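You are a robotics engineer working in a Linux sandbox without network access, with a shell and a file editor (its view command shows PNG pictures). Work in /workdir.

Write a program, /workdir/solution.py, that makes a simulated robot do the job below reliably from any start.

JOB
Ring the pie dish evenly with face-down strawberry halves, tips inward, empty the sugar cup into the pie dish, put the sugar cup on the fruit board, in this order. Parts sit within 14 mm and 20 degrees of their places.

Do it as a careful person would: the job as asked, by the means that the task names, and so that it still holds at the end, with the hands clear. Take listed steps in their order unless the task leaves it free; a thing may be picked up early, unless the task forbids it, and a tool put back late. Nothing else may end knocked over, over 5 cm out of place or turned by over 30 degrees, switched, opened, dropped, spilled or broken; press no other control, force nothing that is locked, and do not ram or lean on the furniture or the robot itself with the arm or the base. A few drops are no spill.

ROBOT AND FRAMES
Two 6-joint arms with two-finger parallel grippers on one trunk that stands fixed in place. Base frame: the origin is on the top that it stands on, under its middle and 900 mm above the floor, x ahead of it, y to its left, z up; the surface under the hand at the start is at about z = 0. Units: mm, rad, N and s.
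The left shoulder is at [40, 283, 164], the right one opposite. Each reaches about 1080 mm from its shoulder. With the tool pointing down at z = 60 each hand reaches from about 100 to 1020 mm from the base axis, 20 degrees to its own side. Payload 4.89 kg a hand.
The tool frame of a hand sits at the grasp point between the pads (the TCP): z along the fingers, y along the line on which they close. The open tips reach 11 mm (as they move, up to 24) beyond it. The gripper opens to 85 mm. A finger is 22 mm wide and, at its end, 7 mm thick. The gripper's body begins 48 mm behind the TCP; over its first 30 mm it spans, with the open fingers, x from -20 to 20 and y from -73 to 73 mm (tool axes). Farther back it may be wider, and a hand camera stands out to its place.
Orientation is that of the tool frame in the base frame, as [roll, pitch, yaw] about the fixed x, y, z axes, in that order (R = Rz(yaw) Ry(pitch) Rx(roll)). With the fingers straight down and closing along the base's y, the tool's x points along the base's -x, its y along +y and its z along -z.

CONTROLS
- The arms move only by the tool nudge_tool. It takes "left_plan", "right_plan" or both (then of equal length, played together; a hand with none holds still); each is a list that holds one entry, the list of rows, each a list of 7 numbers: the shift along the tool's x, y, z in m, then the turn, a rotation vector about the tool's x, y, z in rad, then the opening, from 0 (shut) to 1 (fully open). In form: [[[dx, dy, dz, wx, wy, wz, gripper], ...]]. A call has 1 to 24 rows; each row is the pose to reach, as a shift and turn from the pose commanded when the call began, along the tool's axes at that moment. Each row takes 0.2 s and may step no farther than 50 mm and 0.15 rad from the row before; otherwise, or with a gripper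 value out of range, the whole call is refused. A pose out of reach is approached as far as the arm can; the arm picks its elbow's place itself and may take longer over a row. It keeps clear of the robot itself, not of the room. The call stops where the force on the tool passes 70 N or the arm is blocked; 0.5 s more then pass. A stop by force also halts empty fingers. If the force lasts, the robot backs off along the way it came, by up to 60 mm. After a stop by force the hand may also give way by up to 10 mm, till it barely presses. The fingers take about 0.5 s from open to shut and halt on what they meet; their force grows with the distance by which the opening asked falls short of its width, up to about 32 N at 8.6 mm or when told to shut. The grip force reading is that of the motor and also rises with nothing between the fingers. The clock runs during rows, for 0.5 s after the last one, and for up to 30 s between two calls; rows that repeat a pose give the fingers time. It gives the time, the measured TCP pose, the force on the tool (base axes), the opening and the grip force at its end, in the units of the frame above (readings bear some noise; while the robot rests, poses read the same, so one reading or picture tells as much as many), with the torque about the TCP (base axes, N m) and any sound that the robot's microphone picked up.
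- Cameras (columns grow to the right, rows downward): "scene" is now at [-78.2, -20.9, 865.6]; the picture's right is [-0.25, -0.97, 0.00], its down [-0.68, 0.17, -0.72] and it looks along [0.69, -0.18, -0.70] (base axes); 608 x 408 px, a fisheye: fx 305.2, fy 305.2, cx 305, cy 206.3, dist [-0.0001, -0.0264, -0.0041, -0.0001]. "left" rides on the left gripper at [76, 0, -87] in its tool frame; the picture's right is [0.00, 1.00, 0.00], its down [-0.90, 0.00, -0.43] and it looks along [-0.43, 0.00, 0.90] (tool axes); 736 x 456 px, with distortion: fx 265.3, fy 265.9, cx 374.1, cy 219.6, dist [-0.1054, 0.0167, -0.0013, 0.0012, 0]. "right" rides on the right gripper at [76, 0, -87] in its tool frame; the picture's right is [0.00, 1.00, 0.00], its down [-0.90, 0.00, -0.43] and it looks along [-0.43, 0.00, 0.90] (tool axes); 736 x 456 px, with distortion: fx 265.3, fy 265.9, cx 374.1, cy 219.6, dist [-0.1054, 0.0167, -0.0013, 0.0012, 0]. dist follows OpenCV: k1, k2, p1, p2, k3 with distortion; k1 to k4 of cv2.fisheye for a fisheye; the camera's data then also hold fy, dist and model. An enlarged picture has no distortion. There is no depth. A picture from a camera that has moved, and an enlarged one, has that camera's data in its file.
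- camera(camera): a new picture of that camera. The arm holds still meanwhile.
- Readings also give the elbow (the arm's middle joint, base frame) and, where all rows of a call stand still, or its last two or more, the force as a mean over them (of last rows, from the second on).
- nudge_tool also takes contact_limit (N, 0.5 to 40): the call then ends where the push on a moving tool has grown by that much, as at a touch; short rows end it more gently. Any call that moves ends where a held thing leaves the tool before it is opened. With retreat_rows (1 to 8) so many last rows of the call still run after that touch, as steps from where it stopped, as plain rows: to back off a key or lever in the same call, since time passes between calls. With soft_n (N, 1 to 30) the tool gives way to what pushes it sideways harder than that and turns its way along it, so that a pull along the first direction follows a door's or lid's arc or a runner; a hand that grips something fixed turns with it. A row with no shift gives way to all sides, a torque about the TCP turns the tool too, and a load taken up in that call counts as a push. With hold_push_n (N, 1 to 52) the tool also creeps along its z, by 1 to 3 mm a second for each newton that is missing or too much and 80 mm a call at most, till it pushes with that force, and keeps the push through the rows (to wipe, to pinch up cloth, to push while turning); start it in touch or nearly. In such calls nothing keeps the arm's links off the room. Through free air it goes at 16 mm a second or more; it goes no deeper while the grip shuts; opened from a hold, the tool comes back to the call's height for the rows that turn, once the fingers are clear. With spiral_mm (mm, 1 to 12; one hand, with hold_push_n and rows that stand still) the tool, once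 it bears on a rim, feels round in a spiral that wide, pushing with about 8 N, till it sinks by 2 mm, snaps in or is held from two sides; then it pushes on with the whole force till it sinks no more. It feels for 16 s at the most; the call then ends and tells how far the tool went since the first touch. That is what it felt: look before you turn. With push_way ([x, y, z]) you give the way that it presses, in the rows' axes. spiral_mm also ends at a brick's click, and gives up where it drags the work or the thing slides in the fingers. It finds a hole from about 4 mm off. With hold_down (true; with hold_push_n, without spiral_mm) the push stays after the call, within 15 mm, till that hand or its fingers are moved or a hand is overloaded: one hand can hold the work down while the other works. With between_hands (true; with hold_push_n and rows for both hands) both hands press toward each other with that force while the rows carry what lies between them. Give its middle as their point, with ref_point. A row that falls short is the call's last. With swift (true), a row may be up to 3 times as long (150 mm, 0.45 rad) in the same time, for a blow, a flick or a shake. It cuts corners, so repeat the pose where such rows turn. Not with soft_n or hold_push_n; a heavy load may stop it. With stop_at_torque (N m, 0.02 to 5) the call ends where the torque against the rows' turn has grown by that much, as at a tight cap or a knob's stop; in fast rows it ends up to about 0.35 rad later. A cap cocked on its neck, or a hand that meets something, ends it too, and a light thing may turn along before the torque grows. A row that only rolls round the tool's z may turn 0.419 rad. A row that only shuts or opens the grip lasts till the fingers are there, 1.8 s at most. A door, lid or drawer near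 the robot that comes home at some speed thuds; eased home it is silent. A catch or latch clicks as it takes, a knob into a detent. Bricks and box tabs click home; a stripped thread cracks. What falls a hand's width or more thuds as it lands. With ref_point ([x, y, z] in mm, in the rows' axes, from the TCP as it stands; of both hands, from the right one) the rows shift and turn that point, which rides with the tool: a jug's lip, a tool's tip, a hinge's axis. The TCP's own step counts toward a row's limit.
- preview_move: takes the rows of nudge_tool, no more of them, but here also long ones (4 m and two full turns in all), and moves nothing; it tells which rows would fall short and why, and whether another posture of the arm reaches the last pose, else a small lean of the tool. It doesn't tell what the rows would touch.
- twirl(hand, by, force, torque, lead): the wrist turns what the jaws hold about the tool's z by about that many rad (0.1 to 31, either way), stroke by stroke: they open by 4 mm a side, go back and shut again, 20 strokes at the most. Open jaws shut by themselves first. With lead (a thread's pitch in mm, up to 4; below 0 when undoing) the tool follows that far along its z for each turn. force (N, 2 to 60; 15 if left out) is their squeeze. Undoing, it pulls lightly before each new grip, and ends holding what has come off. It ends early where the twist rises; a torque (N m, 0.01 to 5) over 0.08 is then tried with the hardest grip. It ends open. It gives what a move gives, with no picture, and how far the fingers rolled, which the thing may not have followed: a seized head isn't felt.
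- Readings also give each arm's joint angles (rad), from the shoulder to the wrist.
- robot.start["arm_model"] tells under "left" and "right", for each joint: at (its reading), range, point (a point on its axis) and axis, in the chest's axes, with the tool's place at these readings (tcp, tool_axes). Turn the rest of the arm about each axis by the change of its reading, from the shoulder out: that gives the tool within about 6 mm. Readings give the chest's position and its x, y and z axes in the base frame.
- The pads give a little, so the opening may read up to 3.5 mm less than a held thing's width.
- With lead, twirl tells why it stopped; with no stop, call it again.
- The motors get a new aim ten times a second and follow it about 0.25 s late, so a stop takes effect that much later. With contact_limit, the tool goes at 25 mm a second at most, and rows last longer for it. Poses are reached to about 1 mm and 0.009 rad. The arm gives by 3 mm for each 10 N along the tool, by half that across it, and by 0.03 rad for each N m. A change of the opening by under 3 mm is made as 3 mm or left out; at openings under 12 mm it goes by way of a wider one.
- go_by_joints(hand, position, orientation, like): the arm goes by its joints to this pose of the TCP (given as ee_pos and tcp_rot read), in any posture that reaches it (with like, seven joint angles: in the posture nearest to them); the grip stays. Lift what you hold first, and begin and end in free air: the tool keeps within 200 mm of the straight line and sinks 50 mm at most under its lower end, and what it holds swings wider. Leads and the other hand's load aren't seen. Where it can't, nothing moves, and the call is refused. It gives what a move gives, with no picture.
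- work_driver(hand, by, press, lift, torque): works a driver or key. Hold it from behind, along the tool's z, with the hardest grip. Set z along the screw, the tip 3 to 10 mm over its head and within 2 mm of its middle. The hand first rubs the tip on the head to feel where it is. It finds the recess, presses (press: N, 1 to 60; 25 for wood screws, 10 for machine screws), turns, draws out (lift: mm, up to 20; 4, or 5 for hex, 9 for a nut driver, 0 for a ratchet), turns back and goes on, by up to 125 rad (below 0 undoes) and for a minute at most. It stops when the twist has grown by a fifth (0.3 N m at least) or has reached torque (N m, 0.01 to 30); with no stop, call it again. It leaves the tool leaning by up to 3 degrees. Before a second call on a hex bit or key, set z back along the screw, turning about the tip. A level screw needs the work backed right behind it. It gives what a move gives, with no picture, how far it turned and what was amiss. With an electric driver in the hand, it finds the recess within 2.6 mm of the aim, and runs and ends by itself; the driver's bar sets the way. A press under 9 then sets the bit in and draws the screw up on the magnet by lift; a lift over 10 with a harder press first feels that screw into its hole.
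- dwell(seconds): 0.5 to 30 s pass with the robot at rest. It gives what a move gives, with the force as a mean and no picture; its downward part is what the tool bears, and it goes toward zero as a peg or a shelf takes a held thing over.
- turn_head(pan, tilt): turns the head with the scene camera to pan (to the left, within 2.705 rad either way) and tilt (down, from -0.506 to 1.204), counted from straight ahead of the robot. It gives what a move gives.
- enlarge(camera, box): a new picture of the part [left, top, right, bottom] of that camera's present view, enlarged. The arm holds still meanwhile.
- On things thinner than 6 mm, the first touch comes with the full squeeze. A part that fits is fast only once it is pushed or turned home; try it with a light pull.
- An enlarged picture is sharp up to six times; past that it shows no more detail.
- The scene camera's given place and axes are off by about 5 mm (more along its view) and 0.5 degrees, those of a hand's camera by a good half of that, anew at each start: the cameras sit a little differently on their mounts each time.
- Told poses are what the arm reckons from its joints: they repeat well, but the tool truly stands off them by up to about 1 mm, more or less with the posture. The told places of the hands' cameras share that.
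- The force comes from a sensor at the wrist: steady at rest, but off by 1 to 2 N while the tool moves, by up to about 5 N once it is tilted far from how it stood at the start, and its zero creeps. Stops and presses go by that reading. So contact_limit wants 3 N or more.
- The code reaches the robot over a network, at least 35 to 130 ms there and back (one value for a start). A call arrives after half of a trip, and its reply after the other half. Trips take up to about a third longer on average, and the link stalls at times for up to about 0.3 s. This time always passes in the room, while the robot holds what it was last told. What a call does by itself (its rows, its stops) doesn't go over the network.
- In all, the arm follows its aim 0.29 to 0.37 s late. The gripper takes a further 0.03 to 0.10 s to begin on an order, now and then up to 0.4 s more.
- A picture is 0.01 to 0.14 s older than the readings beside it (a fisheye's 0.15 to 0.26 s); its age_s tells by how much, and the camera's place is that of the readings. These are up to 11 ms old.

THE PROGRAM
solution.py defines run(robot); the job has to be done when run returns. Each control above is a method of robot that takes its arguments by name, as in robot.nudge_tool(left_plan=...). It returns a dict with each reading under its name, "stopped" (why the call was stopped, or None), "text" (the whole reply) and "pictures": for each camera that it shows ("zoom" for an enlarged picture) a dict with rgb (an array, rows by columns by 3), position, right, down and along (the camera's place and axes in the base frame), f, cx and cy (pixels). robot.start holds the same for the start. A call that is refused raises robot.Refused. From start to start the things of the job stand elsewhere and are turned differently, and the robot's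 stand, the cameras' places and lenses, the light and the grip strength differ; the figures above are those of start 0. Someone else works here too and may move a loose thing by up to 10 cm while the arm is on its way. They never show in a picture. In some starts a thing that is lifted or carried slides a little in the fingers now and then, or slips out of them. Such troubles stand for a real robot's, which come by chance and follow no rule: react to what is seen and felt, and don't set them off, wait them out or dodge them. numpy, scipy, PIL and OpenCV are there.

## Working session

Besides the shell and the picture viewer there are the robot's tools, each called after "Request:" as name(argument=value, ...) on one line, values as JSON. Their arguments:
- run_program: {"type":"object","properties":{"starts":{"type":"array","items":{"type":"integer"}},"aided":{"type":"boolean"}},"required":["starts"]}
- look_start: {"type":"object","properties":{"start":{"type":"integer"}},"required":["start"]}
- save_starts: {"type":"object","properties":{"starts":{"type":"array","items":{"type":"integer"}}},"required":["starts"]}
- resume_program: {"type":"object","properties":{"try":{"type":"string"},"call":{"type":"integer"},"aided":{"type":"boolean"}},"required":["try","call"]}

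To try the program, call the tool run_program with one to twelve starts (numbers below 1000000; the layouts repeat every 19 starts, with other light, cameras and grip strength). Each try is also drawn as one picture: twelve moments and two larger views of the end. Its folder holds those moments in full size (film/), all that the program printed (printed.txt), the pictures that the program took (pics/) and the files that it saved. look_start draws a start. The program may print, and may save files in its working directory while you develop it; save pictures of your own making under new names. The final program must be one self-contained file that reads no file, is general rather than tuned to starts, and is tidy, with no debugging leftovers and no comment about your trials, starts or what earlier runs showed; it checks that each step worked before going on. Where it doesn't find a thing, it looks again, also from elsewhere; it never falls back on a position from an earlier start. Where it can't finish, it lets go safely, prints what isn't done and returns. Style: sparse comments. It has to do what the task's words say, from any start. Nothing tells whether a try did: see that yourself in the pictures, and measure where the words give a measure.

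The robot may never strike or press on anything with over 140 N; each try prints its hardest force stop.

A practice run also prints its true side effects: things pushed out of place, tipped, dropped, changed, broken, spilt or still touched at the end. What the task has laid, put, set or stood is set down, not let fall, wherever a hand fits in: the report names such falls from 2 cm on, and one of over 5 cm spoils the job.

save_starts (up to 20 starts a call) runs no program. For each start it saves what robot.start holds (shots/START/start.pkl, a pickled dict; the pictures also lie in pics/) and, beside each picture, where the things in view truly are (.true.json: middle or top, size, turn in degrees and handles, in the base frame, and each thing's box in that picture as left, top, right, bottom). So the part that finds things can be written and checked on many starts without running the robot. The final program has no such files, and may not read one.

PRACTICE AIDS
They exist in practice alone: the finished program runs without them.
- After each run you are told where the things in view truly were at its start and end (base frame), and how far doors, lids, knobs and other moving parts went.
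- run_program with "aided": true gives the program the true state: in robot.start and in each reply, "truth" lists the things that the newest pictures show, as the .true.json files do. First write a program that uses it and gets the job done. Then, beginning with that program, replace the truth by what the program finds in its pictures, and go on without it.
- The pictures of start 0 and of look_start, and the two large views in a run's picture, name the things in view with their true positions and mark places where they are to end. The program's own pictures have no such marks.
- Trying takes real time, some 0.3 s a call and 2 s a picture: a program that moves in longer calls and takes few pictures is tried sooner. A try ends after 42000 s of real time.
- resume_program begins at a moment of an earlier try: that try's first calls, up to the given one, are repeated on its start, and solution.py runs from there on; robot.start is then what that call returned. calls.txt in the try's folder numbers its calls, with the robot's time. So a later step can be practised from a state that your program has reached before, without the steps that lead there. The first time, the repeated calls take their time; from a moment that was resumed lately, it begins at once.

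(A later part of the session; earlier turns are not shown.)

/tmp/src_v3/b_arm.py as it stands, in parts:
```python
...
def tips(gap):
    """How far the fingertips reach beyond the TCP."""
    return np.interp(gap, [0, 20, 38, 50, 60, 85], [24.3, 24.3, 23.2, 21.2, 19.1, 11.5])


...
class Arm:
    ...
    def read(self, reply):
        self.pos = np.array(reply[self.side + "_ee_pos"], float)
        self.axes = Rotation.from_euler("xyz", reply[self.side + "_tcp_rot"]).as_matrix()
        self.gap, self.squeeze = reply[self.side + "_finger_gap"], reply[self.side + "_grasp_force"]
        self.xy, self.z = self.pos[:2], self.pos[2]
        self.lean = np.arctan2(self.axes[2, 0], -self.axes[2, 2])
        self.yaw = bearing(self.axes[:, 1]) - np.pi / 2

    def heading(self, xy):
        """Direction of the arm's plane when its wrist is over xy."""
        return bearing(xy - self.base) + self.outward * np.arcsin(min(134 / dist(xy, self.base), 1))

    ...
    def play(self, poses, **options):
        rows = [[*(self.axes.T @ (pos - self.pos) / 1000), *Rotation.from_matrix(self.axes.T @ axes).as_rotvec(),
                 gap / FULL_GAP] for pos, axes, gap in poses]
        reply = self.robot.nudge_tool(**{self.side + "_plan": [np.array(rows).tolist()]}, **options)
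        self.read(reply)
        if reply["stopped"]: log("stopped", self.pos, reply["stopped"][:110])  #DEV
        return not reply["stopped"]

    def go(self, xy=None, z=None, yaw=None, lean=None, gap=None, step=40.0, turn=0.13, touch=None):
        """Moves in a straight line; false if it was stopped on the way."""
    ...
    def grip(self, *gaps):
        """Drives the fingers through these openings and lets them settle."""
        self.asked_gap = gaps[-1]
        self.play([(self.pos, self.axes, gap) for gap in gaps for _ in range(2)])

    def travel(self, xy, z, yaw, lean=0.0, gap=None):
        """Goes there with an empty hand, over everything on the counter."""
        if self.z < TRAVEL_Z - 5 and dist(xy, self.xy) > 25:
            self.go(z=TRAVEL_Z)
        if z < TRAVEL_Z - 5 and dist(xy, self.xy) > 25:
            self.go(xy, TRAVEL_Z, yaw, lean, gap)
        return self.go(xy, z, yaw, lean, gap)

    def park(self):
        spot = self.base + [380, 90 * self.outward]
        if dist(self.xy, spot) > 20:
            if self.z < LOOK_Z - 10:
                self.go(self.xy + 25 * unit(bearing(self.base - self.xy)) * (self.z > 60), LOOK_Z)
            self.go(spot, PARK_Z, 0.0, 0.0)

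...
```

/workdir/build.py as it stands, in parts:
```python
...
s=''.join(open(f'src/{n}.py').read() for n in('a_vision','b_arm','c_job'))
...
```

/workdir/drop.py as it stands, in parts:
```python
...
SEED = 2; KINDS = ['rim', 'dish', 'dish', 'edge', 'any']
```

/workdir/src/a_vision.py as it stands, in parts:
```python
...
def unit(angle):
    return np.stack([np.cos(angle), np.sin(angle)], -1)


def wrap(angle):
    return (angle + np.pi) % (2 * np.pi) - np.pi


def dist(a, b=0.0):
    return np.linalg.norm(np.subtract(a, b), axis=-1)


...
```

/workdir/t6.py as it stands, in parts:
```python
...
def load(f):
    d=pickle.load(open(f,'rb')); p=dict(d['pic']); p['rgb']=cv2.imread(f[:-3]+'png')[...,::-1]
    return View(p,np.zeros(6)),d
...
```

```bash
cd /workdir && for f in runs/*/exp.txt; do echo "== $f"; cut -c1-190 $f; done | head -230; cat build.py; head -20 base.py; wc -l base.py
```

```text
== runs/010_start4/exp.txt
0 B 0 [ 0.05  1.35  0.   -0.04] cmd 34.5 gap 34.9 F 0.2 est 34.9 fz -0.6 STOP
1 B 2 [ 1.79 -0.56  2.   -0.01] cmd 33.3 gap 32.8 F 0.0 est 32.8 fz -0.7 
2 A 2 [ 1.31 -0.27  2.    0.01] cmd 32.1 gap 32.1 F 0.1 est 32.1 fz -0.6 
3 A 0 [-1.89  0.76  0.    0.  ] cmd 30.9 gap 32.1 F 3.3 est 32.9 fz 0.9 
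4 B 0 [-0.68  0.87  0.   -0.02] cmd 30.9 gap 32.1 F 3.7 est 33.0 fz 0.2 
5 B 2 [-0.19 -1.1   2.   -0.01] cmd 30.9 gap 31.2 F 2.1 est 31.7 fz -0.4 
6 A 2 [-1.19 -0.71  2.    0.03] cmd 30.4 gap 31.2 F 2.6 est 31.8 fz -0.5 
7 A 0 [-0.88 -0.04  0.    0.06] cmd 30.4 gap 30.0 F 0.0 est 30.0 fz -0.2 STOP
8 B 0 [1.85 0.67 0.   0.  ] cmd 29.2 gap 29.5 F 1.6 est 29.9 fz -0.1 
9 B 2 [-0.89 -1.02  2.    0.06] cmd 28.6 gap 28.8 F 0.3 est 28.9 fz 0.1 
10 A 2 [ 0.06 -1.15  2.    0.01] cmd 27.4 gap 27.2 F 0.1 est 27.2 fz 0.2 STOP
11 A 0 [1.11 0.34 0.   0.05] cmd 26.2 gap 27.6 F 3.4 est 28.4 fz 1.1 
12 B 0 [-1.84  0.09  0.   -0.  ] cmd 26.2 gap 27.6 F 3.4 est 28.4 fz 0.5 
13 B 2 [-1.75  0.42  2.    0.04] cmd 26.2 gap 26.7 F 1.8 est 27.1 fz -0.1 
14 A 2 [ 0.37 -0.72  2.    0.04] cmd 25.8 gap 26.7 F 2.8 est 27.4 fz 0.2 
15 A 0 [0.04 0.03 0.   0.03] cmd 25.8 gap 27.2 F 6.2 est 28.6 fz 0.5 
16 B 0 [-1.41  0.96  0.    0.02] cmd 25.8 gap 27.6 F 5.3 est 28.8 fz -0.1 
17 B 2 [ 1.15 -0.93  2.    0.04] cmd 25.8 gap 26.7 F 2.5 est 27.3 fz -0.1 
18 A 2 [-1.23 -1.26  2.    0.04] cmd 25.8 gap 26.7 F 3.2 est 27.4 fz -0.6 
19 A 0 [ 1.45  1.13  0.   -0.  ] cmd 25.8 gap 27.2 F 6.3 est 28.7 fz 1.1 
20 B 0 [-0.9  -1.48  0.    0.02] cmd 25.8 gap 27.2 F 5.3 est 28.4 fz -0.6 
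21 B 2 [ 0.88  1.01  2.   -0.03] cmd 25.8 gap 26.7 F 2.9 est 27.4 fz -0.5 
22 A 2 [-1.14  0.42  2.    0.04] cmd 25.8 gap 26.7 F 2.8 est 27.4 fz 0.2 
23 A 0 [ 1.85 -1.05  0.   -0.  ] cmd 25.8 gap 27.2 F 5.4 est 28.5 fz 0.8 
24 B 0 [ 1.58 -0.23  0.    0.01] cmd 25.8 gap 27.6 F 4.7 est 28.7 fz -0.5 
25 B 2 [-1.9   0.52  2.    0.05] cmd 25.8 gap 26.5 F 1.0 est 26.7 fz -0.5 STOP
26 A 2 [1.31 1.16 2.   0.02] cmd 25.4 gap 26.5 F 3.2 est 27.2 fz 0.6 
27 A 0 [-1.02  0.81  0.   -0.03] cmd 25.4 gap 27.2 F 6.3 est 28.7 fz -0.3 
28 B 0 [ 1.33 -1.31  0.    0.04] cmd 25.4 gap 26.7 F 4.0 est 27.6 fz 0.2 
29 B 2 [-1.34 -0.37  2.   -0.02] cmd 25.4 gap 26.5 F 2.7 est 27.1 fz 0.1 
30 A 2 [ 0.77 -0.96  2.   -0.01] cmd 25.4 gap 26.5 F 3.2 est 27.2 fz 1.3 
31 A 0 [-1.98 -0.71  0.   -0.01] cmd 25.4 gap 26.7 F 5.9 est 28.1 fz 0.4 
32 B 0 [-1.58  0.4   0.   -0.01] cmd 25.4 gap 26.7 F 4.4 est 27.7 fz 0.1 
33 B 2 [ 0.9   0.46  2.   -0.01] cmd 25.4 gap 26.5 F 2.6 est 27.1 fz -0.3 
34 A 2 [1.47 0.4  2.   0.04] cmd 25.4 gap 26.5 F 3.4 est 27.3 fz 0.1 
35 A 0 [-0.63  0.13  0.   -0.04] cmd 25.4 gap 26.7 F 5.4 est 28.0 fz -0.2 
36 B 0 [ 1.98 -0.77  0.   -0.03] cmd 25.4 gap 26.7 F 5.0 est 27.9 fz -0.4 
37 B 2 [-1.71 -0.73  2.    0.03] cmd 25.4 gap 26.5 F 1.9 est 26.9 fz -0.2 
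38 A 2 [ 0.79 -1.11  2.   -0.01] cmd 25.4 gap 26.5 F 3.7 est 27.4 fz 0.2 
39 A 0 [-0.32  0.49  0.   -0.01] cmd 25.4 gap 26.7 F 6.1 est 28.1 fz 0.6 
40 B 0 [0.35 1.02 0.   0.03] cmd 25.4 gap 26.7 F 5.6 est 28.0 fz 0.3 
41 B 2 [-0.54 -0.15  2.   -0.02] cmd 25.4 gap 26.5 F 2.4 est 27.1 fz -0.5 
42 A 2 [-1.56 -0.89  2.   -0.03] cmd 25.4 gap 26.5 F 3.1 est 27.2 fz -0.1 
43 A 0 [-0.74 -0.56  0.    0.01] cmd 25.4 gap 26.7 F 5.7 est 28.0 fz 0.9 
44 B 0 [1.89 0.82 0.   0.03] cmd 25.4 gap 26.7 F 4.8 est 27.8 fz -0.1 
45 B 2 [1.04 0.29 2.   0.05] cmd 25.4 gap 26.5 F 2.6 est 27.1 fz 0.6 
46 A 2 [ 0.76  0.    2.   -0.05] cmd 25.4 gap 26.5 F 3.7 est 27.4 fz -0.1 
47 A 0 [-0.05 -0.86  0.   -0.04] cmd 25.4 gap 26.7 F 5.2 est 27.9 fz 0.8 
== runs/011_start4/exp.txt
0 33.5 5 | gap 34.0 F 0.1 h 8.4 fz 0.1  | gap 33.6 F 0.7 h 1.0 fz -0.2 STOP | gap 34.0 F 2.2 h 21.3 fz -0.5  | gap 34.4 F 2.7 h 0.3 fz 0.3 STOP
1 33.5 8 | gap 34.0 F 0.0 h 8.7 fz -0.3  | gap 34.4 F 2.9 h -0.2 fz 6.4  | gap 34.4 F 2.9 h 17.6 fz -0.7  | gap 34.4 F 2.6 h -0.0 fz 1.0 STOP
2 32 5 | gap 32.1 F 0.1 h 8.5 fz -0.6  | gap 32.8 F 2.3 h 3.0 fz -0.3 STOP | gap 32.8 F 2.1 h 21.3 fz 0.2  | gap 32.8 F 2.7 h 2.8 fz 0.4 STOP
3 32 8 | gap 31.6 F 0.1 h 8.7 fz -0.4  | gap 32.8 F 3.7 h 2.3 fz 0.7 STOP | gap 32.8 F 3.4 h 21.0 fz -0.7  | gap 32.8 F 3.5 h 2.2 fz 0.9 STOP
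4 34.5 5 | gap 34.4 F 0.1 h 9.3 fz -0.3  | gap 34.9 F 1.4 h -0.1 fz 1.3 STOP | gap 34.9 F 0.8 h 19.4 fz -0.6  | gap 34.9 F 1.1 h -0.2 fz 1.4 STOP
5 34.5 8 | gap 34.9 F 0.1 h 8.6 fz 0.0  | gap 35.1 F 0.9 h -0.2 fz 6.7  | gap 35.1 F 0.4 h 17.9 fz -0.2  | gap 35.1 F 1.1 h -0.1 fz 0.6 STOP
6 33.5 5 | gap 34.0 F 0.1 h 8.4 fz -0.2  | gap 34.4 F 2.3 h 0.4 fz 1.1 STOP | gap 33.6 F 0.1 h 20.7 fz -0.6  | gap 34.0 F 1.0 h 1.8 fz 0.4 STOP
7 33.5 8 | gap 34.0 F 0.0 h 8.5 fz -0.4  | gap 34.4 F 2.4 h -0.2 fz 7.0  | gap 34.4 F 3.1 h 17.5 fz -0.2  | gap 34.4 F 2.9 h -0.0 fz 1.0 STOP
8 32 5 | gap 32.1 F 0.0 h 9.6 fz -0.4  | gap 32.8 F 2.9 h 2.7 fz -0.2 STOP | gap 32.8 F 1.8 h 20.8 fz -0.8  | gap 32.8 F 2.2 h 2.4 fz 0.7 STOP
9 32 8 | gap 31.6 F 0.1 h 8.6 fz 0.6  | gap 32.8 F 3.7 h 1.9 fz 0.6 STOP | gap 32.8 F 3.6 h 21.1 fz -0.7  | gap 32.8 F 3.8 h 1.7 fz 0.1 STOP
10 34.5 5 | gap 34.4 F 0.0 h 8.6 fz -0.2  | gap 34.9 F 0.7 h -0.1 fz 1.9 STOP | gap 34.9 F 0.8 h 20.4 fz -1.1  | gap 34.9 F 1.0 h -0.2 fz 1.2 STOP
11 34.5 8 | gap 34.9 F 0.0 h 8.7 fz -0.1  | gap 35.1 F 1.3 h -0.2 fz 6.1  | gap 34.9 F 0.1 h 18.2 fz -0.2  | gap 34.9 F 0.2 h -0.0 fz 0.9 STOP
12 33.5 5 | gap 34.0 F 0.1 h 8.6 fz -0.3  | gap 36.0 F 0.2 h 0.2 fz 0.8 STOP | gap 33.6 F 0.0 h 20.9 fz -0.5  | gap 33.6 F 0.1 h -0.1 fz 1.0 STOP
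13 33.5 8 | gap 33.6 F 0.0 h 9.0 fz 0.1  | gap 33.6 F 0.1 h 0.1 fz 1.4 STOP | gap 33.6 F 0.1 h 20.5 fz -0.5  | gap 33.6 F 0.0 h -0.2 fz 0.7 STOP
14 32 5 | gap 31.6 F 0.1 h 8.7 fz -0.7  | gap 32.3 F 2.5 h 1.2 fz 0.4 STOP | gap 32.3 F 2.3 h 20.9 fz -0.9  | gap 32.8 F 2.8 h 0.6 fz 0.5 STOP
15 32 8 | gap 32.3 F 0.1 h 9.2 fz -0.5  | gap 32.8 F 3.0 h 0.1 fz 0.6 STOP | gap 32.8 F 2.9 h 20.7 fz -0.5  | gap 32.8 F 3.1 h 0.2 fz 0.6 STOP
16 34.5 5 | gap 34.4 F 0.0 h 9.4 fz -0.9  | gap 34.4 F 0.1 h 0.1 fz 0.7 STOP | gap 34.4 F 0.1 h 20.7 fz -1.0  | gap 34.4 F 0.1 h -0.1 fz 0.5 STOP
17 34.5 8 | gap 34.4 F 0.0 h 8.7 fz -0.6  | gap 34.9 F 0.1 h -0.3 fz 6.1  | gap 34.9 F 0.1 h 17.6 fz -1.5  | gap 34.9 F 0.0 h -0.1 fz 0.6 STOP
== runs/012_start2/exp.txt
{'mode': 'close', 'h': 3, 'back': 11, 'w': 32.7} n 2 34.1/3 32.5/0S
{'mode': 'close', 'h': 0.7, 'back': 7.5, 'w': 34.2} n 2 35.1/3 34.6/0S
{'mode': 'close', 'h': 6, 'back': 7.5, 'w': 30.7} n 5 32.1/3 32.2/3 32.1/3 32.2/3 30.8/0S
{'mode': 'close', 'h': 0.7, 'back': 7.5, 'w': 34.0, 'lean': 0.25} n 20 33.8/1 34.1/0 34.2/0 34.2/0 34.2/1 34.3/1 34.8/0 34.0/0 34.7/0 34.2/1 34.6/0 34.6/0 33.9/0 34.6/0 34.6/0 34.0/1 34.3/0 
{'mode': 'wedge', 'h': 3, 'back': 7.5, 'w': 32, 'lim': 6} n 20 34.7/2 34.7/1 34.2/2 34.9/0 34.6/2 34.4/2 34.5/2 34.3/1 34.7/0 34.3/1 35.1/10 35.2/10 34.6/2 35.4/0 34.4/1 35.0/0 34.0/2 34.3/2
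{'mode': 'wedge', 'h': 6, 'back': 7.5, 'w': 30, 'lim': 6} n 20 32.0/1 32.0/1 31.9/0 32.3/1 32.0/0 31.9/1 32.0/1 32.4/1 32.2/0 32.1/1 31.7/0 32.2/1 32.5/1 31.9/1 31.9/0 32.1/1 32.1/1 32.4/2 3
{'mode': 'close', 'h': 3, 'back': 7.5, 'w': 32.7} n 1 32.4/0S
== runs/012_start4/exp.txt
{'mode': 'close', 'h': 6, 'back': 7.5, 'w': 30.7} n 1 30.8/0S
{'mode': 'close', 'h': 3, 'back': 11, 'w': 32.7} n 11 34.2/2 34.0/2 34.3/2 34.2/3 34.2/3 34.4/2 34.1/3 34.0/3 34.0/2 34.3/3 35.0/0S
{'mode': 'close', 'h': 3, 'back': 7.5, 'w': 32.7} n 1 33.1/0S
{'mode': 'wedge', 'h': 6, 'back': 7.5, 'w': 30, 'lim': 6} n 20 32.3/1 32.4/1 31.8/1 32.1/1 32.7/2 32.0/0 32.5/2 32.5/1 32.4/2 31.9/1 32.1/1 32.6/2 31.8/1 32.2/1 32.5/1 32.5/1 32.0/1 32.1/1 3
{'mode': 'close', 'h': 0.7, 'back': 7.5, 'w': 34.2} n 3 35.7/2 35.9/3 36.7/0S
{'mode': 'close', 'h': 0.7, 'back': 7.5, 'w': 34.0, 'lean': 0.25} n 20 35.0/2 34.7/1 35.1/0 34.4/0 34.4/0 34.7/0 34.9/1 34.6/2 34.5/1 34.9/0 34.4/0 34.7/0 34.3/0 34.2/1 34.6/1 34.4/0 34.2/0 
{'mode': 'wedge', 'h': 3, 'back': 7.5, 'w': 32, 'lim': 6} n 18 34.5/3 34.6/2 34.9/4 34.1/2 34.3/3 34.0/3 34.6/4 34.8/4 34.3/2 36.3/11 34.1/2 34.7/4 34.6/2 34.6/3 34.5/3 34.5/2 34.5/0 31.5/3
== runs/012_start7/exp.txt
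{'mode': 'close', 'h': 3, 'back': 7.5, 'w': 32.7} n 20 34.3/3 34.6/3 34.2/2 34.2/2 34.2/2 34.4/4 34.1/2 34.2/3 34.1/2 34.2/3 34.3/3 34.3/3 34.1/2 34.2/2 34.3/3 34.3/3 34.1/3 34.1/3 34.7/2 35
{'mode': 'wedge', 'h': 3, 'back': 7.5, 'w': 32, 'lim': 6} n 18 34.7/3 34.7/2 34.4/4 34.2/3 34.2/3 34.5/2 42.8/0 34.4/3 34.3/2 34.3/2 34.3/4 34.4/2 34.2/3 34.8/2 34.0/3 34.5/2 34.4/4 30.7/0
{'mode': 'close', 'h': 6, 'back': 7.5, 'w': 30.7} n 1 31.4/0S
{'mode': 'wedge', 'h': 6, 'back': 7.5, 'w': 30, 'lim': 6} n 20 32.3/1 32.5/1 32.2/2 32.3/1 32.0/0 31.8/1 32.5/1 32.3/1 32.6/2 34.9/21 32.4/2 32.2/2 32.5/1 32.3/1 32.6/1 31.9/1 32.7/1 30.9/11
{'mode': 'close', 'h': 0.7, 'back': 7.5, 'w': 34.2} n 3 35.7/3 35.8/2 34.7/4S
{'mode': 'close', 'h': 3, 'back': 11, 'w': 32.7} n 6 34.3/3 34.5/2 34.5/4 34.3/2 34.3/2 32.8/0S
{'mode': 'close', 'h': 0.7, 'back': 7.5, 'w': 34.0, 'lean': 0.25} n 20 34.0/0 34.9/0 34.3/0 34.9/0 34.2/0 34.8/0 34.6/0 33.9/0 34.5/0 34.3/0 34.5/0 34.4/0 34.2/0 34.9/0 34.2/0 34.7/0 34.6/0 
== runs/013_start2/exp.txt
[0.7, 18, 33.5, -0.25] n 4 35.5/3 35.5/4 35.4/4 .. 34.0/1S
[0.7, 2, 34, 0.25] n 13 35.0/2 34.9/2 35.1/2 .. 34.7/1 34.8/3 34.9/3 34.7/0 34.6/4 35.1/4 33.5/0S
[0.7, 7.5, 33.6, 0.1] n 2 35.1/3 34.0/0S .. 
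[0.7, 2, 33.5, 0.45] n 2 34.7/3 36.2/0S .. 
[0.7, 7.5, 35, 0, 1.2] n 9 35.5/0 35.9/0 35.3/2 .. 35.8/1 35.5/2 35.8/0 35.7/3 36.0/0 36.6/0S
[0.7, -3, 33.5, 0.25] n 4 35.4/3 35.2/3 35.4/4 .. 33.6/0S
[0.7, 7.5, 33, 0.25] n 4 34.1/3 34.1/2 34.5/4 .. 33.4/0S
== runs/013_start4/exp.txt
[0.7, 7.5, 33.6, 0.1] n 6 35.6/4 35.3/2 35.1/2 .. 35.2/3 35.3/4 33.8/0S
[0.7, 18, 33.5, -0.25] n 4 36.0/5 35.8/3 35.7/2 .. 34.5/0S
[0.7, 7.5, 33, 0.25] n 1 33.1/0S .. 
[0.7, -3, 33.5, 0.25] n 12 35.9/5 36.0/2 35.7/4 .. 35.9/6 35.9/0 36.2/2 35.5/2 35.8/3 35.9/4 36.3/0S
[0.7, 2, 34, 0.25] n 2 35.2/1 33.4/0S .. 
[0.7, 2, 33.5, 0.45] n 6 35.6/3 35.7/4 35.9/5 .. 35.2/2 35.8/4 34.0/0S
[0.7, 7.5, 35, 0, 1.2] n 20 35.7/1 35.7/1 36.0/3 .. 35.7/2 35.8/1 35.9/1 35.6/2 35.8/1 36.4/0 35.6/3
== runs/013_start7/exp.txt
[0.7, 7.5, 33, 0.25] n 1 34.1/1S .. 
[0.7, 7.5, 35, 0, 1.2] n 20 35.9/1 35.8/2 35.9/2 .. 35.7/2 36.1/0 35.8/2 36.0/0 35.6/2 35.9/1 36.2/2
[0.7, 7.5, 33.6, 0.1] n 11 35.1/2 35.2/3 35.6/4 .. 35.2/2 35.1/3 35.3/4 35.1/2 35.0/2 34.9/2 33.9/1S
[0.7, -3, 33.5, 0.25] n 10 35.5/3 35.6/3 36.0/3 .. 36.0/3 35.8/2 35.8/2 36.0/3 35.7/3 35.8/4 34.5/0S
[0.7, 2, 34, 0.25] n 11 35.7/2 35.2/2 35.2/3 .. 35.1/2 35.2/2 35.2/2 34.7/3 35.1/3 35.0/2 33.6/2S
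[0.7, 18, 33.5, -0.25] n 1 33.5/0S .. 
[0.7, 2, 33.5, 0.45] n 3 35.4/3 34.9/2 34.5/2S .. 
== runs/014_start2/exp.txt
[32, 11, 0.5, 1.5] gap 32.4 F 0.9 [0.0 2.0] h 1.2 width first 33.1 last 33.5 min 32.1 L1.0 L0.9 L0.8 L0.6
[33.5, 9, -1, 1.5] gap 33.7 F 0.5 [0.0 4.5] h 0.1 width first 35.1 last 33.9 min 33.3 L0.0 L0.1 L0.1 L0.0
[33, 10, -0.5, 2] gap 34.2 F 4.2 [3.6 5.3] h 2.7 width first 37.0 last 36.9 min 35.8 L2.4 L2.4 L2.0 L2.0
[32, 11, 0.5, 3] gap 32.6 F 2.0 [0.0 5.5] h 2.3 width first 37.3 last 33.4 min 33.0 3:f0=1.1 L5.7 L1.2 L0.3 L0.5
[31, 12, 2, 2] gap 32.2 F 3.1 [0.1 5.5] h 4.6 width first 36.9 last 33.0 min 32.9 L2.2 L5.5 L2.5 L0.1
[30, 13, 3.5, 2] gap 30.9 F 2.3 [1.5 4.4] h 7.5 width first 36.6 last 36.5 min 35.8 L0.1 L0.0 stop L0.0 stop L0.0S stop
[33.5, 9, -1, 3] gap 34.5 F 4.0 [2.6 5.0] h 2.2 width first 36.9 last 37.0 min 36.0 L2.3 L1.9 L2.2 L0.0S stop
== runs/014_start4/exp.txt
[33, 10, -0.5, 2] gap 33.4 F 0.7 [0.0 4.0] h 0.3 width first 36.5 last 33.1 min 32.8 L0.1 L0.1 L0.0 L0.0
[32, 11, 0.5, 1.5] gap 32.3 F 0.5 [0.0 1.5] h 1.0 width first 32.9 last 33.1 min 32.7 L0.5 L0.1 L0.3 L0.1
[33.5, 9, -1, 3] gap 34.0 F 1.3 [0.2 3.8] h 0.2 width first 34.9 last 34.2 min 33.7 L1.6 L0.1 L0.1 L1.1
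[30, 13, 3.5, 2] gap 31.4 F 2.6 [1.5 10.8] h 7.2 width first 38.4 last 36.4 min 35.8 L0.0 stop 9:f0=0.9 L0.0 stop L0.0 L0.1 stop
[33.5, 9, -1, 1.5] gap 34.0 F 1.7 [0.0 3.1] h 0.2 width first 34.3 last 34.4 min 33.7 L1.8 stop L1.0 L1.8 L1.5
[32, 11, 0.5, 3] gap 33.0 F 4.2 [0.2 5.3] h 3.5 width first 36.7 last 35.1 min 32.6 L3.7 L4.0 14:f0=0.8 L3.6 17:f0=0.8 L0.4
[31, 12, 2, 2] gap 32.2 F 4.7 [3.7 5.3] h 5.6 width first 36.9 last 37.0 min 36.4 L4.4 7:f0=0.8 8:f0=1.3 L4.5 L0.1 stop 16:f0=0.7 L0.0 stop
== runs/014_start7/exp.txt
[33.5, 9, -1, 3] gap 35.2 F 3.7 [3.1 5.0] h 1.6 width first 37.0 last 37.1 min 36.7 L0.0S L2.0 L2.8 L2.4
[31, 12, 2, 2] gap 32.6 F 4.3 [3.0 5.3] h 4.9 width first 36.7 last 36.8 min 36.2 L4.4 L3.3 L4.2 L2.5
[33, 10, -0.5, 2] gap 34.7 F 3.9 [3.1 5.0] h 2.2 width first 36.8 last 37.2 min 36.1 L4.3 L2.6 L2.7 L2.2
[30, 13, 3.5, 2] gap 31.2 F 2.7 [1.5 6.8] h 6.9 width first 36.6 last 36.1 min 35.7 L0.1 L0.1 L3.2 L0.0
[33.5, 9, -1, 1.5] gap 35.2 F 4.0 [3.3 4.6] h 1.3 width first 36.9 last 37.1 min 36.5 L4.1 stop L2.4 L2.7 L3.9
[32, 11, 0.5, 1.5] gap 33.5 F 3.7 [0.0 5.1] h 2.7 width first 36.7 last 34.2 min 33.7 L4.9 L3.9 L3.3 L1.8
[32, 11, 0.5, 3] gap 33.8 F 4.3 [3.7 5.1] h 3.3 width first 36.6 last 37.1 min 36.2 L4.3 L3.2 L3.8 L4.9
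== runs/015_start2/exp.txt
{'seq': [37.6, 33], 'off': 0} n 4 gap 34.6 F 3.9 w 35.5 last (33.6, 0.0) S after 33.2/1.3
{'seq': [44, 34.3], 'off': 0} n 25 gap 33.9 F 0.1 w 33.9 last (33.9, 0.0)  after 33.9/0.0
{'seq': [38.9, 34.3], 'off': 0} n 4 gap 35.0 F 2.9 w 35.8 last (34.6, 0.0) S after 33.3/0.5
{'seq': [44, 33], 'off': 1} n 5 gap 34.6 F 3.5 w 35.3 last (33.9, 3.2) S after 34.5/2.7
{'seq': [38.5, 33], 'off': 0.7} n 11 gap 34.3 F 4.1 w 35.5 last (33.2, 1.0) S after 33.7/2.2
{'seq': [44, 36, 39.3, 33], 'off': 1} n 6 gap 34.5 F 4.0 w 35.3 last (32.9, 0.1) S after 32.9/0.0
{'seq': [44, 33], 'off': 0} n 12 gap 34.6 F 3.8 w 35.4 last (34.3, 3.3) S after 35.2/5.8
== runs/015_start3/exp.txt
{'seq': [44, 36, 39.3, 33], 'off': 1} n 1 gap 33.3 F 0.1 w 33.3 last (33.3, 0.1) S after 32.8/1.0
{'seq': [38.9, 34.3], 'off': 0} n 7 gap 35.2 F 1.8 w 35.6 last (34.9, 0.0) S after 33.4/0.6
{'seq': [44, 34.3], 'off': 0} n 2 gap 35.8 F 1.2 w 36.1 last (36.8, 0.1) S after 33.6/1.2
{'seq': [38.5, 33], 'off': 0.7} n 3 gap 33.9 F 4.5 w 35.3 last (33.3, 0.0) S after 32.5/1.0
{'seq': [44, 33], 'off': 0} n 1 gap 33.3 F 0.6 w 33.4 last (33.3, 0.6) S after 33.1/2.0
{'seq': [37.6, 33], 'off': 0} n 8 gap 34.6 F 5.1 w 35.8 last (33.3, 1.4) S after 33.5/0.7
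{'seq': [44, 33], 'off': 1} n 1 gap 33.3 F 0.1 w 33.3 last (33.3, 0.1) S after 32.4/0.4
== runs/015_start4/exp.txt
{'seq': [38.9, 34.3], 'off': 0} n 3 gap 35.1 F 3.7 w 36.0 last (34.0, 0.0) S after 32.8/0.2
{'seq': [37.6, 33], 'off': 0} n 20 gap 34.9 F 4.0 w 35.8 last (33.6, 2.3) S after 34.4/3.4
{'seq': [44, 33], 'off': 0} n 25 gap 34.4 F 4.5 w 35.4 last (34.4, 3.8)  after 35.3/3.8
{'seq': [44, 36, 39.3, 33], 'off': 1} n 17 gap 34.9 F 4.9 w 35.9 last (33.2, 0.0) S after 32.3/0.0
{'seq': [44, 34.3], 'off': 0} n 3 gap 35.6 F 3.3 w 36.4 last (36.8, 0.0) S after 32.1/0.0
{'seq': [44, 33], 'off': 1} n 25 gap 34.0 F 4.4 w 35.0 last (34.4, 4.4)  after 35.4/4.4
{'seq': [38.5, 33], 'off': 0.7} n 13 gap 34.9 F 4.4 w 35.9 last (33.2, 6.6) S after 34.9/3.8
== runs/016_start3/exp.txt
{'seq': [44, 30], 'off': 0} n 40 gap 32.6 F 11.4 w 35.2 Fq [10.5 11.  11.7 13.9] last (32.6, 10.9)  after 35.1/10.9
{'seq': [44, 32], 'off': 0} n 40 gap 33.9 F 8.3 w 35.8 Fq [7.  7.8 8.8 9.9] last (33.9, 8.0)  after 35.8/8.0
{'seq': [38.5, 35.3], 'off': 0} n 40 gap 35.6 F 0.8 w 35.9 Fq [0.1 0.5 1.1 1.8] last (35.5, 0.2)  after 35.5/0.2
{'seq': [44, 35.0], 'off': 0} n 40 gap 35.5 F 1.0 w 35.8 Fq [0.  0.7 1.3 2.2] last (35.8, 0.5)  after 35.9/0.5
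{'seq': [44, 31], 'off': 0} n 40 gap 33.6 F 11.3 w 36.3 Fq [10.3 11.1 11.6 12.2] last (33.6, 11.2)  after 36.2/11.2
{'seq': [44, 35.3], 'off': 0} n 40 gap 35.5 F 0.6 w 35.8 Fq [0.  0.2 0.9 1.8] last (35.8, 0.9)  after 36.0/0.9
{'seq': [44, 35.6], 'off': 0} n 40 gap 35.8 F 0.1 w 35.8 Fq [0.  0.1 0.3 1.2] last (35.5, 0.1)  after 35.5/0.1
== runs/016_start4/exp.txt
{'seq': [44, 31], 'off': 0} n 40 gap 34.0 F 10.1 w 36.2 Fq [ 8.2  9.1 11.  11.8] last (34.0, 8.6)  after 36.0/8.6
{'seq': [38.5, 35.3], 'off': 0} n 40 gap 36.0 F 0.6 w 36.0 Fq [0.  0.1 1.2 2.3] last (36.0, 1.2)  after 36.3/1.2
{'seq': [44, 35.3], 'off': 0} n 40 gap 35.6 F 0.4 w 36.0 Fq [0.  0.2 0.9 1.8] last (36.0, 0.4)  after 36.1/0.4
{'seq': [44, 35.6], 'off': 0} n 40 gap 36.0 F 0.0 w 36.0 Fq [0.  0.  0.1 0.3] last (36.0, 0.0)  after 36.0/0.0
{'seq': [44, 30], 'off': 0} n 40 gap 33.6 F 12.6 w 36.5 Fq [11.4 12.3 13.  14.1] last (33.6, 12.2)  after 36.4/12.2
{'seq': [44, 32], 'off': 0} n 1 gap 31.6 F 0.0 w 31.6 Fq [0. 0. 0. 0.] last (31.6, 0.0)  after 32.8/0.1
{'seq': [44, 35.0], 'off': 0} n 40 gap 35.6 F 1.3 w 35.9 Fq [0.1 0.9 2.2 5.9] last (35.6, 2.6)  after 36.2/2.6
== runs/016_start5/exp.txt
{'seq': [44, 30], 'off': 0} n 40 gap 33.6 F 8.9 w 35.7 Fq [ 8.   8.7  9.1 10.1] last (33.9, 10.1)  after 36.2/10.1
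{'seq': [38.5, 35.3], 'off': 0} n 40 gap 35.5 F 0.2 w 35.6 Fq [0.  0.1 0.6 1.4] last (35.5, 0.1)  after 35.5/0.1
{'seq': [44, 32], 'off': 0} n 40 gap 33.9 F 5.5 w 35.2 Fq [3.5 4.9 5.8 6.7] last (34.6, 3.6)  after 35.4/3.6
{'seq': [44, 35.0], 'off': 0} n 40 gap 35.5 F 0.8 w 35.6 Fq [0.2 0.6 1.1 1.8] last (35.5, 0.2)  after 35.5/0.2
{'seq': [44, 35.3], 'off': 0} n 40 gap 35.8 F 1.0 w 35.9 Fq [0.1 0.6 1.2 1.8] last (35.8, 0.3)  after 35.9/0.3
{'seq': [44, 31], 'off': 0} n 40 gap 33.9 F 6.2 w 35.3 Fq [5.2 6.  6.8 7.8] last (33.9, 6.1)  after 35.3/6.1
{'seq': [44, 35.6], 'off': 0} n 40 gap 35.8 F 0.1 w 35.8 Fq [0.  0.  0.1 0.6] last (35.8, 0.1)  after 35.8/0.1
== runs/017_start2/exp.txt
{'seq': [47, 31.2], 'off': 1} n 30 gap 33.9 F 8.2 w 35.7 Fq [6.4 7.2 9.1 9.5] last (33.9, 7.3)  after 35.6/7.3
{'seq': [47, 32], 'off': 1} n 30 gap 33.9 F 6.3 w 35.6 Fq [5.3 5.8 6.7 7.4] last (33.9, 6.6)  after 35.4/6.6
{'seq': [47, 31.2], 'off': 1} n 30 gap 33.9 F 7.3 w 35.6 Fq [6.2 7.  7.9 9.5] last (33.9, 7.4)  after 35.6/7.4
{'seq': [47, 31.6], 'off': 1} n 30 gap 33.9 F 6.8 w 35.5 Fq [5.6 6.2 7.  8.5] last (33.9, 6.2)  after 35.3/6.2
{'seq': [47, 32.5], 'off': 1} n 12 gap 34.3 F 4.6 w 35.4 Fq [0.4 4.4 5.1 6. ] last (32.9, 0.4) S after 33.0/0.6
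{'seq': [47, 31.6], 'off': 1} n 30 gap 33.9 F 7.0 w 35.6 Fq [5.9 6.5 7.3 8.6] last (33.9, 7.0)  after 35.5/7.0
{'seq': [47, 30.6], 'off': 1} n 30 gap 33.6 F 9.5 w 35.8 Fq [ 8.5  9.  10.3 11.7] last (33.6, 9.0)  after 35.7/9.0
== runs/017_start4/exp.txt
{'seq': [47, 31.6], 'off': 1} n 30 gap 34.0 F 8.3 w 35.9 Fq [ 6.6  7.9  8.7 10.3] last (34.0, 8.1)  after 35.9/8.1
{'seq': [47, 31.6], 'off': 1} n 30 gap 34.0 F 8.4 w 36.0 Fq [7.  7.9 8.8 9.7] last (34.4, 8.2)  after 36.3/8.2
{'seq': [47, 32.5], 'off': 1} n 30 gap 34.0 F 5.2 w 35.3 Fq [4.  4.2 5.9 7.5] last (33.6, 4.2)  after 34.6/4.2
{'seq': [47, 31.2], 'off': 1} n 30 gap 34.0 F 8.6 w 36.0 Fq [ 7.2  7.9  9.7 11.5] last (34.0, 10.8)  after 36.5/10.8
{'seq': [47, 31.2], 'off': 1} n 30 gap 34.0 F 9.4 w 36.3 Fq [ 7.5  8.5 10.7 12.2] last (34.4, 9.8)  after 36.7/9.8
{'seq': [47, 32], 'off': 1} n 30 gap 34.4 F 7.5 w 36.2 Fq [6.6 7.1 7.8 8.8] last (34.4, 8.2)  after 36.3/8.2
{'seq': [47, 30.6], 'off': 1} n 30 gap 34.0 F 11.4 w 36.6 Fq [10.4 10.9 12.  14.6] last (34.0, 13.7)  after 37.2/13.7
== runs/017_start6/exp.txt
{'seq': [47, 32], 'off': 1} n 30 gap 34.4 F 6.3 w 35.9 Fq [4.8 5.6 6.5 7.6] last (34.4, 5.9)  after 35.8/5.9
{'seq': [47, 31.2], 'off': 1} n 30 gap 34.0 F 7.0 w 35.7 Fq [6.  6.5 7.4 8.2] last (34.0, 7.6)  after 35.8/7.6
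{'seq': [47, 31.2], 'off': 1} n 30 gap 34.0 F 7.2 w 35.8 Fq [5.6 6.4 7.9 8.7] last (34.0, 8.2)  after 35.9/8.2
{'seq': [47, 30.6], 'off': 1} n 1 gap 30.4 F 0.0 w 30.4 Fq [0. 0. 0. 0.] last (30.4, 0.0)  after 32.3/0.1
{'seq': [47, 31.6], 'off': 1} n 30 gap 34.4 F 6.4 w 35.8 Fq [5.3 6.  6.6 7.9] last (34.0, 5.9)  after 35.4/5.9
{'seq': [47, 31.6], 'off': 1} n 30 gap 34.4 F 6.3 w 35.8 Fq [4.4 6.  6.6 7.6] last (34.4, 6.6)  after 35.9/6.6
{'seq': [47, 32.5], 'off': 1} n 30 gap 34.9 F 5.2 w 35.8 Fq [3.8 4.4 5.8 6.9] last (34.9, 5.0)  after 36.1/5.0
== runs/017_start8/exp.txt
{'seq': [47, 32.5], 'off': 1} n 30 gap 34.5 F 5.1 w 35.8 Fq [4.  4.8 5.9 6.8] last (34.4, 5.1)  after 35.6/5.1
{'seq': [47, 31.6], 'off': 1} n 30 gap 34.4 F 5.9 w 35.7 Fq [4.7 5.7 6.3 6.8] last (34.4, 6.2)  after 35.8/6.2
{'seq': [47, 31.2], 'off': 1} n 30 gap 33.9 F 6.7 w 35.6 Fq [4.9 6.1 7.2 8.4] last (33.9, 5.6)  after 35.2/5.6
{'seq': [47, 31.2], 'off': 1} n 30 gap 33.9 F 6.7 w 35.5 Fq [5.3 6.  7.1 8.1] last (33.9, 7.6)  after 35.7/7.6
{'seq': [47, 30.6], 'off': 1} n 30 gap 33.9 F 8.6 w 35.9 Fq [ 7.6  8.3  9.  10. ] last (33.9, 8.7)  after 35.9/8.7
{'seq': [47, 32], 'off': 1} n 30 gap 34.4 F 5.8 w 35.7 Fq [4.6 5.4 6.5 7.7] last (33.9, 5.2)  after 35.1/5.2
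{'seq': [47, 31.6], 'off': 1} n 30 gap 34.4 F 5.7 w 35.7 Fq [4.6 5.4 6.3 7.3] last (34.4, 6.9)  after 36.0/6.9
== runs/020_start2/exp.txt
0 p001 rim v 15 [(189, 42, 117, 0, [0.0, 18.0])]
1 p003 rim v 6 [(163, 49, 43, 169, [-6.0, 20.0]), (194, 45, 43, 0, [0.0, 18.0])]
2 p005 half v 6 [(284, -47, 46, 0, [12.0, 30.0]), (324, -66, 46, 0, [12.0, 30.0])]
3 p007 edge v 15 [(164, 32, 43, 0, [0.0, 18.0])]
4 p009 edge v 6 [(172, 18, 43, 20, [0.0, 30.0]), (230, -38, 54, 0, [12.0, 30.0])]
5 p011 rim v 6 [(156, 36, 30, 136, [-9.0, 41.0])]
== runs/020_start3/exp.txt
0 p001 half v 28 [(368, -43, 52, 0, [12.0, 30.0]), (287, -57, 60, 0, [12.0, 30.0]), (322, -2, 60, 0, [12.0, 30.0])]
1 p003 rim v 15 [(120, 76, 151, 169, [-6.0, 20.0])]
import sys
s=''.join(open(f'src/{n}.py').read() for n in('a_vision','b_arm','c_job'))
if len(sys.argv)>1 and sys.argv[1]=='final':
    s=''.join(l for l in s.splitlines(True) if '#DEV' not in l)
else:
    s+=open('src/dev.py').read()
    for f in sys.argv[1:]: s+=open(f).read()
compile(s,'solution.py','exec'); open('solution.py','w').write(s); print(len(s.splitlines()),'lines')
import numpy as np, cv2
from scipy.spatial.transform import Rotation as Rot

def down(yaw):
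    return Rot.from_euler('z', yaw).as_matrix() @ np.diag([-1., 1., -1.])

class Arm:
    def __init__(s, robot, side):
        s.robot, s.side, s.grip = robot, side, 1.0
        s.read(robot.start)
    def read(s, r):
        s.last = r
        s.p = np.array(r[s.side+'_ee_pos'], float)
        s.R = Rot.from_euler('xyz', r[s.side+'_tcp_rot']).as_matrix()
        s.gap = r[s.side+'_finger_gap']; s.force=np.array(r[s.side+'_contact_force']); s.gf=r[s.side+'_grasp_force']
        s.q = r[s.side+'_joint angles']
    def rows(s, poses):
        return [[*(s.R.T@(p-s.p)/1000), *Rot.from_matrix(s.R.T@R).as_rotvec(), g] for p,R,g in poses]
    def move(s, p=None, R=None, grip=None, step=40., turn=0.13, **kw):
        p = s.p if p is None else np.array(p,float); R = s.R if R is None else R
28 base.py
```

```bash
cd /workdir && cat > exp14_tail.py <<'EOF'

def log(*a): pass
def run(robot):
    arms=[Arm(robot,'left'),Arm(robot,'right')]
    T=[t for t in robot.start['truth'] if t['name']=='strawberry half']
    mid=np.mean([t['centre'][:2] for t in T],0)
    arm=min(arms,key=lambda a:dist(a.base,mid))
    for o in arms:
        if o is not arm: o.park()
    rng=np.random.default_rng(int(abs(mid[0]*7))+SEED)
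    out=open('exp.txt','w')
    for t,seq in zip(T,[CFG[i] for i in rng.permutation(len(CFG))]):
        xy=np.array(t['centre'][:2],float); tip=np.radians(t['yaw']+90)
        yaw=min((tip,tip+np.pi),key=lambda y:abs(wrap(y-arm.heading(xy))))
        p=xy-7.5*unit(tip)
        arm.travel(p,70,yaw,gap=47)
        arm.go(p,12+tips(47)+5,yaw,0.0,step=8); arm.go(p,12+tips(47)-4,yaw,0.0,step=1.5,touch=3)
        z=arm.z-tips(47)+tips(34)+0.7
        res=[]
        for k in range(N):
            arm.grip(47)
            y=yaw+rng.uniform(-.05,.05); q=p+rng.uniform(-1.5,1.5)*unit(tip)+rng.uniform(-1,1)*unit(tip+np.pi/2)
            arm.go(q,z,y,0.0)
            ok=True; s=''
            for part in seq:
                arm.asked_gap=part[-1]
                ok=arm.play([(arm.pos,arm.axes,w) for w in part]) and ok
                s+='%.1f/%.0f'%(arm.gap,arm.squeeze)+('' if ok else 'S')+','
            res.append(s[:-1])
            if not ok or arm.gap+arm.squeeze/4.3<33.5: break
        print(seq,'n',len(res),' '.join(res[:3]),'..',res[-1],file=out,flush=True)
        arm.grip(44); arm.go(z=70)
N=12; SEED=0
CFG=[[[31.2,31.2]],[[30,30]],[[28.5,28.5]],[[38.5,38.5],[31.2,31.2]],[[38.5,38.5],[29.5,29.5]],[[38.5,38.5],[35.3,35.3],[31.2,31.2]],[[44,41,38,35,32,32]]]
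EOF
python3 build.py exp14_tail.py
```

```text
1339 lines
```

Request:
run_program(starts=[117], aided=true)

```text
start 117: the program ran to its end; ended at 125 s after 95 calls; force stops 0; side effects: halved berry broken; halved berry broken; halved berry broken; halved berry broken; halved berry broken; halved berry broken; picture: runs/036_start117/film.png
truly, at the start (base frame, mm): pie dish middle [691.0, -140.0, 20.0], turned -119.0 degrees; strawberry half middle [594.0, 267.0, 21.0], turned -64.0 degrees; strawberry half middle [591.0, 205.0, 21.0], turned 87.0 degrees; strawberry half middle [614.0, 146.0, 21.0], turned -87.0 degrees; strawberry half middle [623.0, 81.0, 21.0], turned -106.0 degrees; strawberry half middle [665.0, 248.0, 21.0], turned 127.0 degrees; strawberry half middle [688.0, 186.0, 21.0], turned -96.0 degrees; strawberry half middle [685.0, 123.0, 21.0], turned 126.0 degrees; sugar cup middle [676.0, -336.0, 17.0], turned -175.0 degrees; fruit board middle [642.0, 180.0, 6.0], turned -81.0 degrees; strawberry slice middle [385.0, -98.0, 70.0], turned -155.0 degrees; strawberry slice middle [383.0, -123.0, 54.0], turned -47.0 degrees; strawberry slice middle [394.0, -84.0, 60.0], turned 86.0 degrees; strawberry slice middle [372.0, -105.0, 60.0], turned 126.0 degrees; strawberry slice middle [366.0, -128.0, 55.0], turned -32.0 degrees; strawberry top middle [459.0, 181.0, 21.0], turned -116.0 degrees
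truly, at the end (base frame, mm): pie dish middle [691.0, -140.0, 20.0], turned -119.0 degrees; strawberry half middle [594.0, 267.0, 21.0], turned -64.0 degrees; strawberry half middle [590.0, 204.0, 21.0], turned 87.0 degrees; strawberry half middle [614.0, 147.0, 21.0], turned -88.0 degrees; strawberry half middle [623.0, 81.0, 21.0], turned -107.0 degrees; strawberry half middle [665.0, 247.0, 21.0], turned 128.0 degrees; strawberry half middle [688.0, 186.0, 21.0], turned -96.0 degrees; strawberry half middle [685.0, 123.0, 21.0], turned 125.0 degrees; sugar cup middle [676.0, -336.0, 17.0], turned -175.0 degrees; fruit board middle [642.0, 180.0, 6.0], turned -81.0 degrees; strawberry top middle [484.0, 181.0, 13.0], turned -98.0 degrees; strawberry top middle [459.0, 181.0, 21.0], turned -116.0 degrees; strawberry top middle [473.0, 237.0, 10.0], turned -101.0 degrees; strawberry top middle [446.0, 209.0, 10.0], turned -96.0 degrees; strawberry top middle [421.0, 179.0, 11.0], turned -111.0 degrees; clamshell lid middle [415.0, 196.0, 13.0], turned to 180.0 degrees (shut 0.0, open 180.0)
truly, parts that move: kitchen scale tare button slides from 0 (shut) to 2 (open) mm: -0 at the start, -0 to -0 on the way, -0 at the end; clamshell lid turns from 0 (shut) to 180 (open) degrees: 180 at the start, 180 to 180 on the way, 180 at the end
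```

```bash
cd /workdir && cat runs/036_start117/exp.txt; python3 - <<'EOF'
import pickle,glob
d=pickle.load(open('runs/035_start117/p010_hover.pkl','rb'))
for t in d['truth']: print(t)
EOF
```

```text
[[44, 41, 38, 35, 32, 32]] n 2 33.9/0 32.3/0 .. 32.3/0
[[28.5, 28.5]] n 1 30.4/11 .. 30.4/11
[[31.2, 31.2]] n 2 33.3/11 31.7/0S .. 31.7/0S
[[38.5, 38.5], [35.3, 35.3], [31.2, 31.2]] n 1 38.4/0,36.0/1,30.7/0S .. 38.4/0,36.0/1,30.7/0S
[[30, 30]] n 6 32.0/8 31.7/9 32.0/7 .. 31.2/4
[[38.5, 38.5], [31.2, 31.2]] n 1 38.7/0,31.7/0S .. 38.7/0,31.7/0S
[[38.5, 38.5], [29.5, 29.5]] n 1 38.4/0,30.7/7 .. 38.4/0,30.7/7
{'name': 'pie dish', 'centre': [691.0, -140.0, 20.0], 'size': [202.0, 202.0, 40.0], 'yaw': -119.0, 'tilt': 0, 'foot_top_z': [0.0, 40.0]}
{'name': 'strawberry half', 'centre': [594.0, 267.0, 21.0], 'size': [38.0, 43.0, 18.0], 'yaw': -64.0, 'tilt': 0, 'foot_top_z': [12.0, 30.0]}
{'name': 'strawberry half', 'centre': [591.0, 205.0, 21.0], 'size': [38.0, 43.0, 18.0], 'yaw': 87.0, 'tilt': 0, 'foot_top_z': [12.0, 30.0]}
{'name': 'strawberry half', 'centre': [614.0, 146.0, 21.0], 'size': [38.0, 43.0, 18.0], 'yaw': -87.0, 'tilt': 0, 'foot_top_z': [12.0, 30.0]}
{'name': 'strawberry half', 'centre': [623.0, 81.0, 21.0], 'size': [38.0, 43.0, 18.0], 'yaw': -106.0, 'tilt': 0, 'foot_top_z': [12.0, 30.0]}
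{'name': 'strawberry half', 'centre': [665.0, 248.0, 21.0], 'size': [38.0, 43.0, 18.0], 'yaw': 127.0, 'tilt': 0, 'foot_top_z': [12.0, 30.0]}
{'name': 'strawberry half', 'centre': [688.0, 186.0, 21.0], 'size': [38.0, 43.0, 18.0], 'yaw': -96.0, 'tilt': 0, 'foot_top_z': [12.0, 30.0]}
{'name': 'strawberry half', 'centre': [685.0, 123.0, 21.0], 'size': [38.0, 43.0, 18.0], 'yaw': 126.0, 'tilt': 0, 'foot_top_z': [12.0, 30.0]}
{'name': 'sugar cup', 'centre': [676.0, -336.0, 17.0], 'size': [46.0, 45.0, 34.0], 'yaw': -175.0, 'tilt': 0, 'foot_top_z': [0.0, 34.0]}
{'name': 'fruit board', 'centre': [642.0, 180.0, 6.0], 'size': [260.0, 170.0, 12.0], 'yaw': -81.0, 'tilt': 0, 'foot_top_z': [0.0, 12.0]}
{'name': 'strawberry top', 'centre': [484.0, 181.0, 13.0], 'size': [33.0, 30.0, 14.0], 'yaw': -98.0, 'tilt': 16, 'foot_top_z': [2.0, 24.0]}
{'name': 'strawberry top', 'centre': [459.0, 181.0, 21.0], 'size': [47.0, 35.0, 21.0], 'yaw': -116.0, 'tilt': 36, 'foot_top_z': [-3.0, 46.0]}
{'name': 'strawberry top', 'centre': [473.0, 237.0, 10.0], 'size': [36.0, 32.0, 16.0], 'yaw': -101.0, 'tilt': 0, 'foot_top_z': [2.0, 18.0]}
{'name': 'strawberry top', 'centre': [446.0, 209.0, 10.0], 'size': [37.0, 33.0, 16.0], 'yaw': -96.0, 'tilt': 180, 'foot_top_z': [2.0, 18.0]}
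{'name': 'strawberry top', 'centre': [421.0, 179.0, 11.0], 'size': [48.0, 36.0, 18.0], 'yaw': -111.0, 'tilt': 180, 'foot_top_z': [2.0, 20.0]}
{'name': 'clamshell lid', 'centre': [415.0, 196.0, 13.0], 'handles': [[424.0, 138.0, 35.0]], 'moves': 'turns', 'axis': [0.99, 0.16, 0.0], 'pivot': [405.0, 259.0, 37.0], 'now': 180.0, 'shut_open': [0.0, 180.0]}
```

```bash
cd /workdir && cat > exp15_tail.py <<'EOF'

def log(*a): pass
def run(robot):
    arms=[Arm(robot,'left'),Arm(robot,'right')]
    T=[t for t in robot.start['truth'] if t['name']=='strawberry half']
    mid=np.mean([t['centre'][:2] for t in T],0)
    arm=min(arms,key=lambda a:dist(a.base,mid))
    for o in arms:
        if o is not arm: o.park()
    rng=np.random.default_rng(int(abs(mid[0]*7))+SEED)
    out=open('exp.txt','w')
    s=''
    for w in (40,36,40,36,40,35.5,40,35,39,35,38,37,36,35,34,33,32,31,30,33,36,39,38.5,38,37.5,37,36.5,36,35.5,35):
        arm.grip(w); s+=' %.1f>%.1f'%(w,arm.gap)
    print(s,file=out)
    for t,seq in zip(T,CFG):
        xy=np.array(t['centre'][:2],float); tip=np.radians(t['yaw']+90)
        yaw=min((tip,tip+np.pi),key=lambda y:abs(wrap(y-arm.heading(xy))))
        p=xy-7.5*unit(tip)
        arm.travel(p,70,yaw,gap=47)
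        arm.go(p,12+tips(47)+5,yaw,0.0,step=8); arm.go(p,12+tips(47)-4,yaw,0.0,step=1.5,touch=3)
        z=arm.z-tips(47)+tips(34)+0.7
        res=[]
        arm.go(p,z,yaw,0.0)
        for k in range(N):
            arm.grip(40)
            ok=True; s=''
            if isinstance(seq,dict):
                r=robot.twirl(hand=arm.side,**seq); arm.read(r); arm.asked_gap=arm.gap
                if k==0: print(r['text'][:500].replace('\n',' | '),file=out)
                s='%.1f/%.1f z%.1f,'%(arm.gap,arm.squeeze,arm.z-z)
                arm.go(p,z,yaw,0.0,gap=40)
                if k==3: res.append(s); break
            else:
              for part in seq:
                arm.asked_gap=part[-1]
                ok=arm.play([(arm.pos,arm.axes,w) for w in part]) and ok
                s+='%.1f/%.1f'%(arm.gap,arm.squeeze)+('' if ok else 'S')+','
            res.append(s[:-1])
            if not ok: break
        s=''
        for w in (35.3,34.8,34.3,33.8,33.3,32.8,32.3):
            arm.grip(40,w); s+=' %.1f/%.1f'%(arm.gap,arm.squeeze)
            if arm.squeeze>0.7: break
        print(seq,'n',len(res),' '.join(res),'AFTER',s,file=out,flush=True)
        arm.grip(44); arm.go(z=70)
N=12; SEED=0
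CFG=[[[35.6,35.6]],[[35.3,35.3]],[[35.0,35.0]],[[34.7,34.7]],[[34.4,34.4]],dict(by=-0.1,force=3,lead=-1),dict(by=-0.2,force=6,lead=-1)]
EOF
python3 build.py exp15_tail.py
```

```text
1353 lines
```

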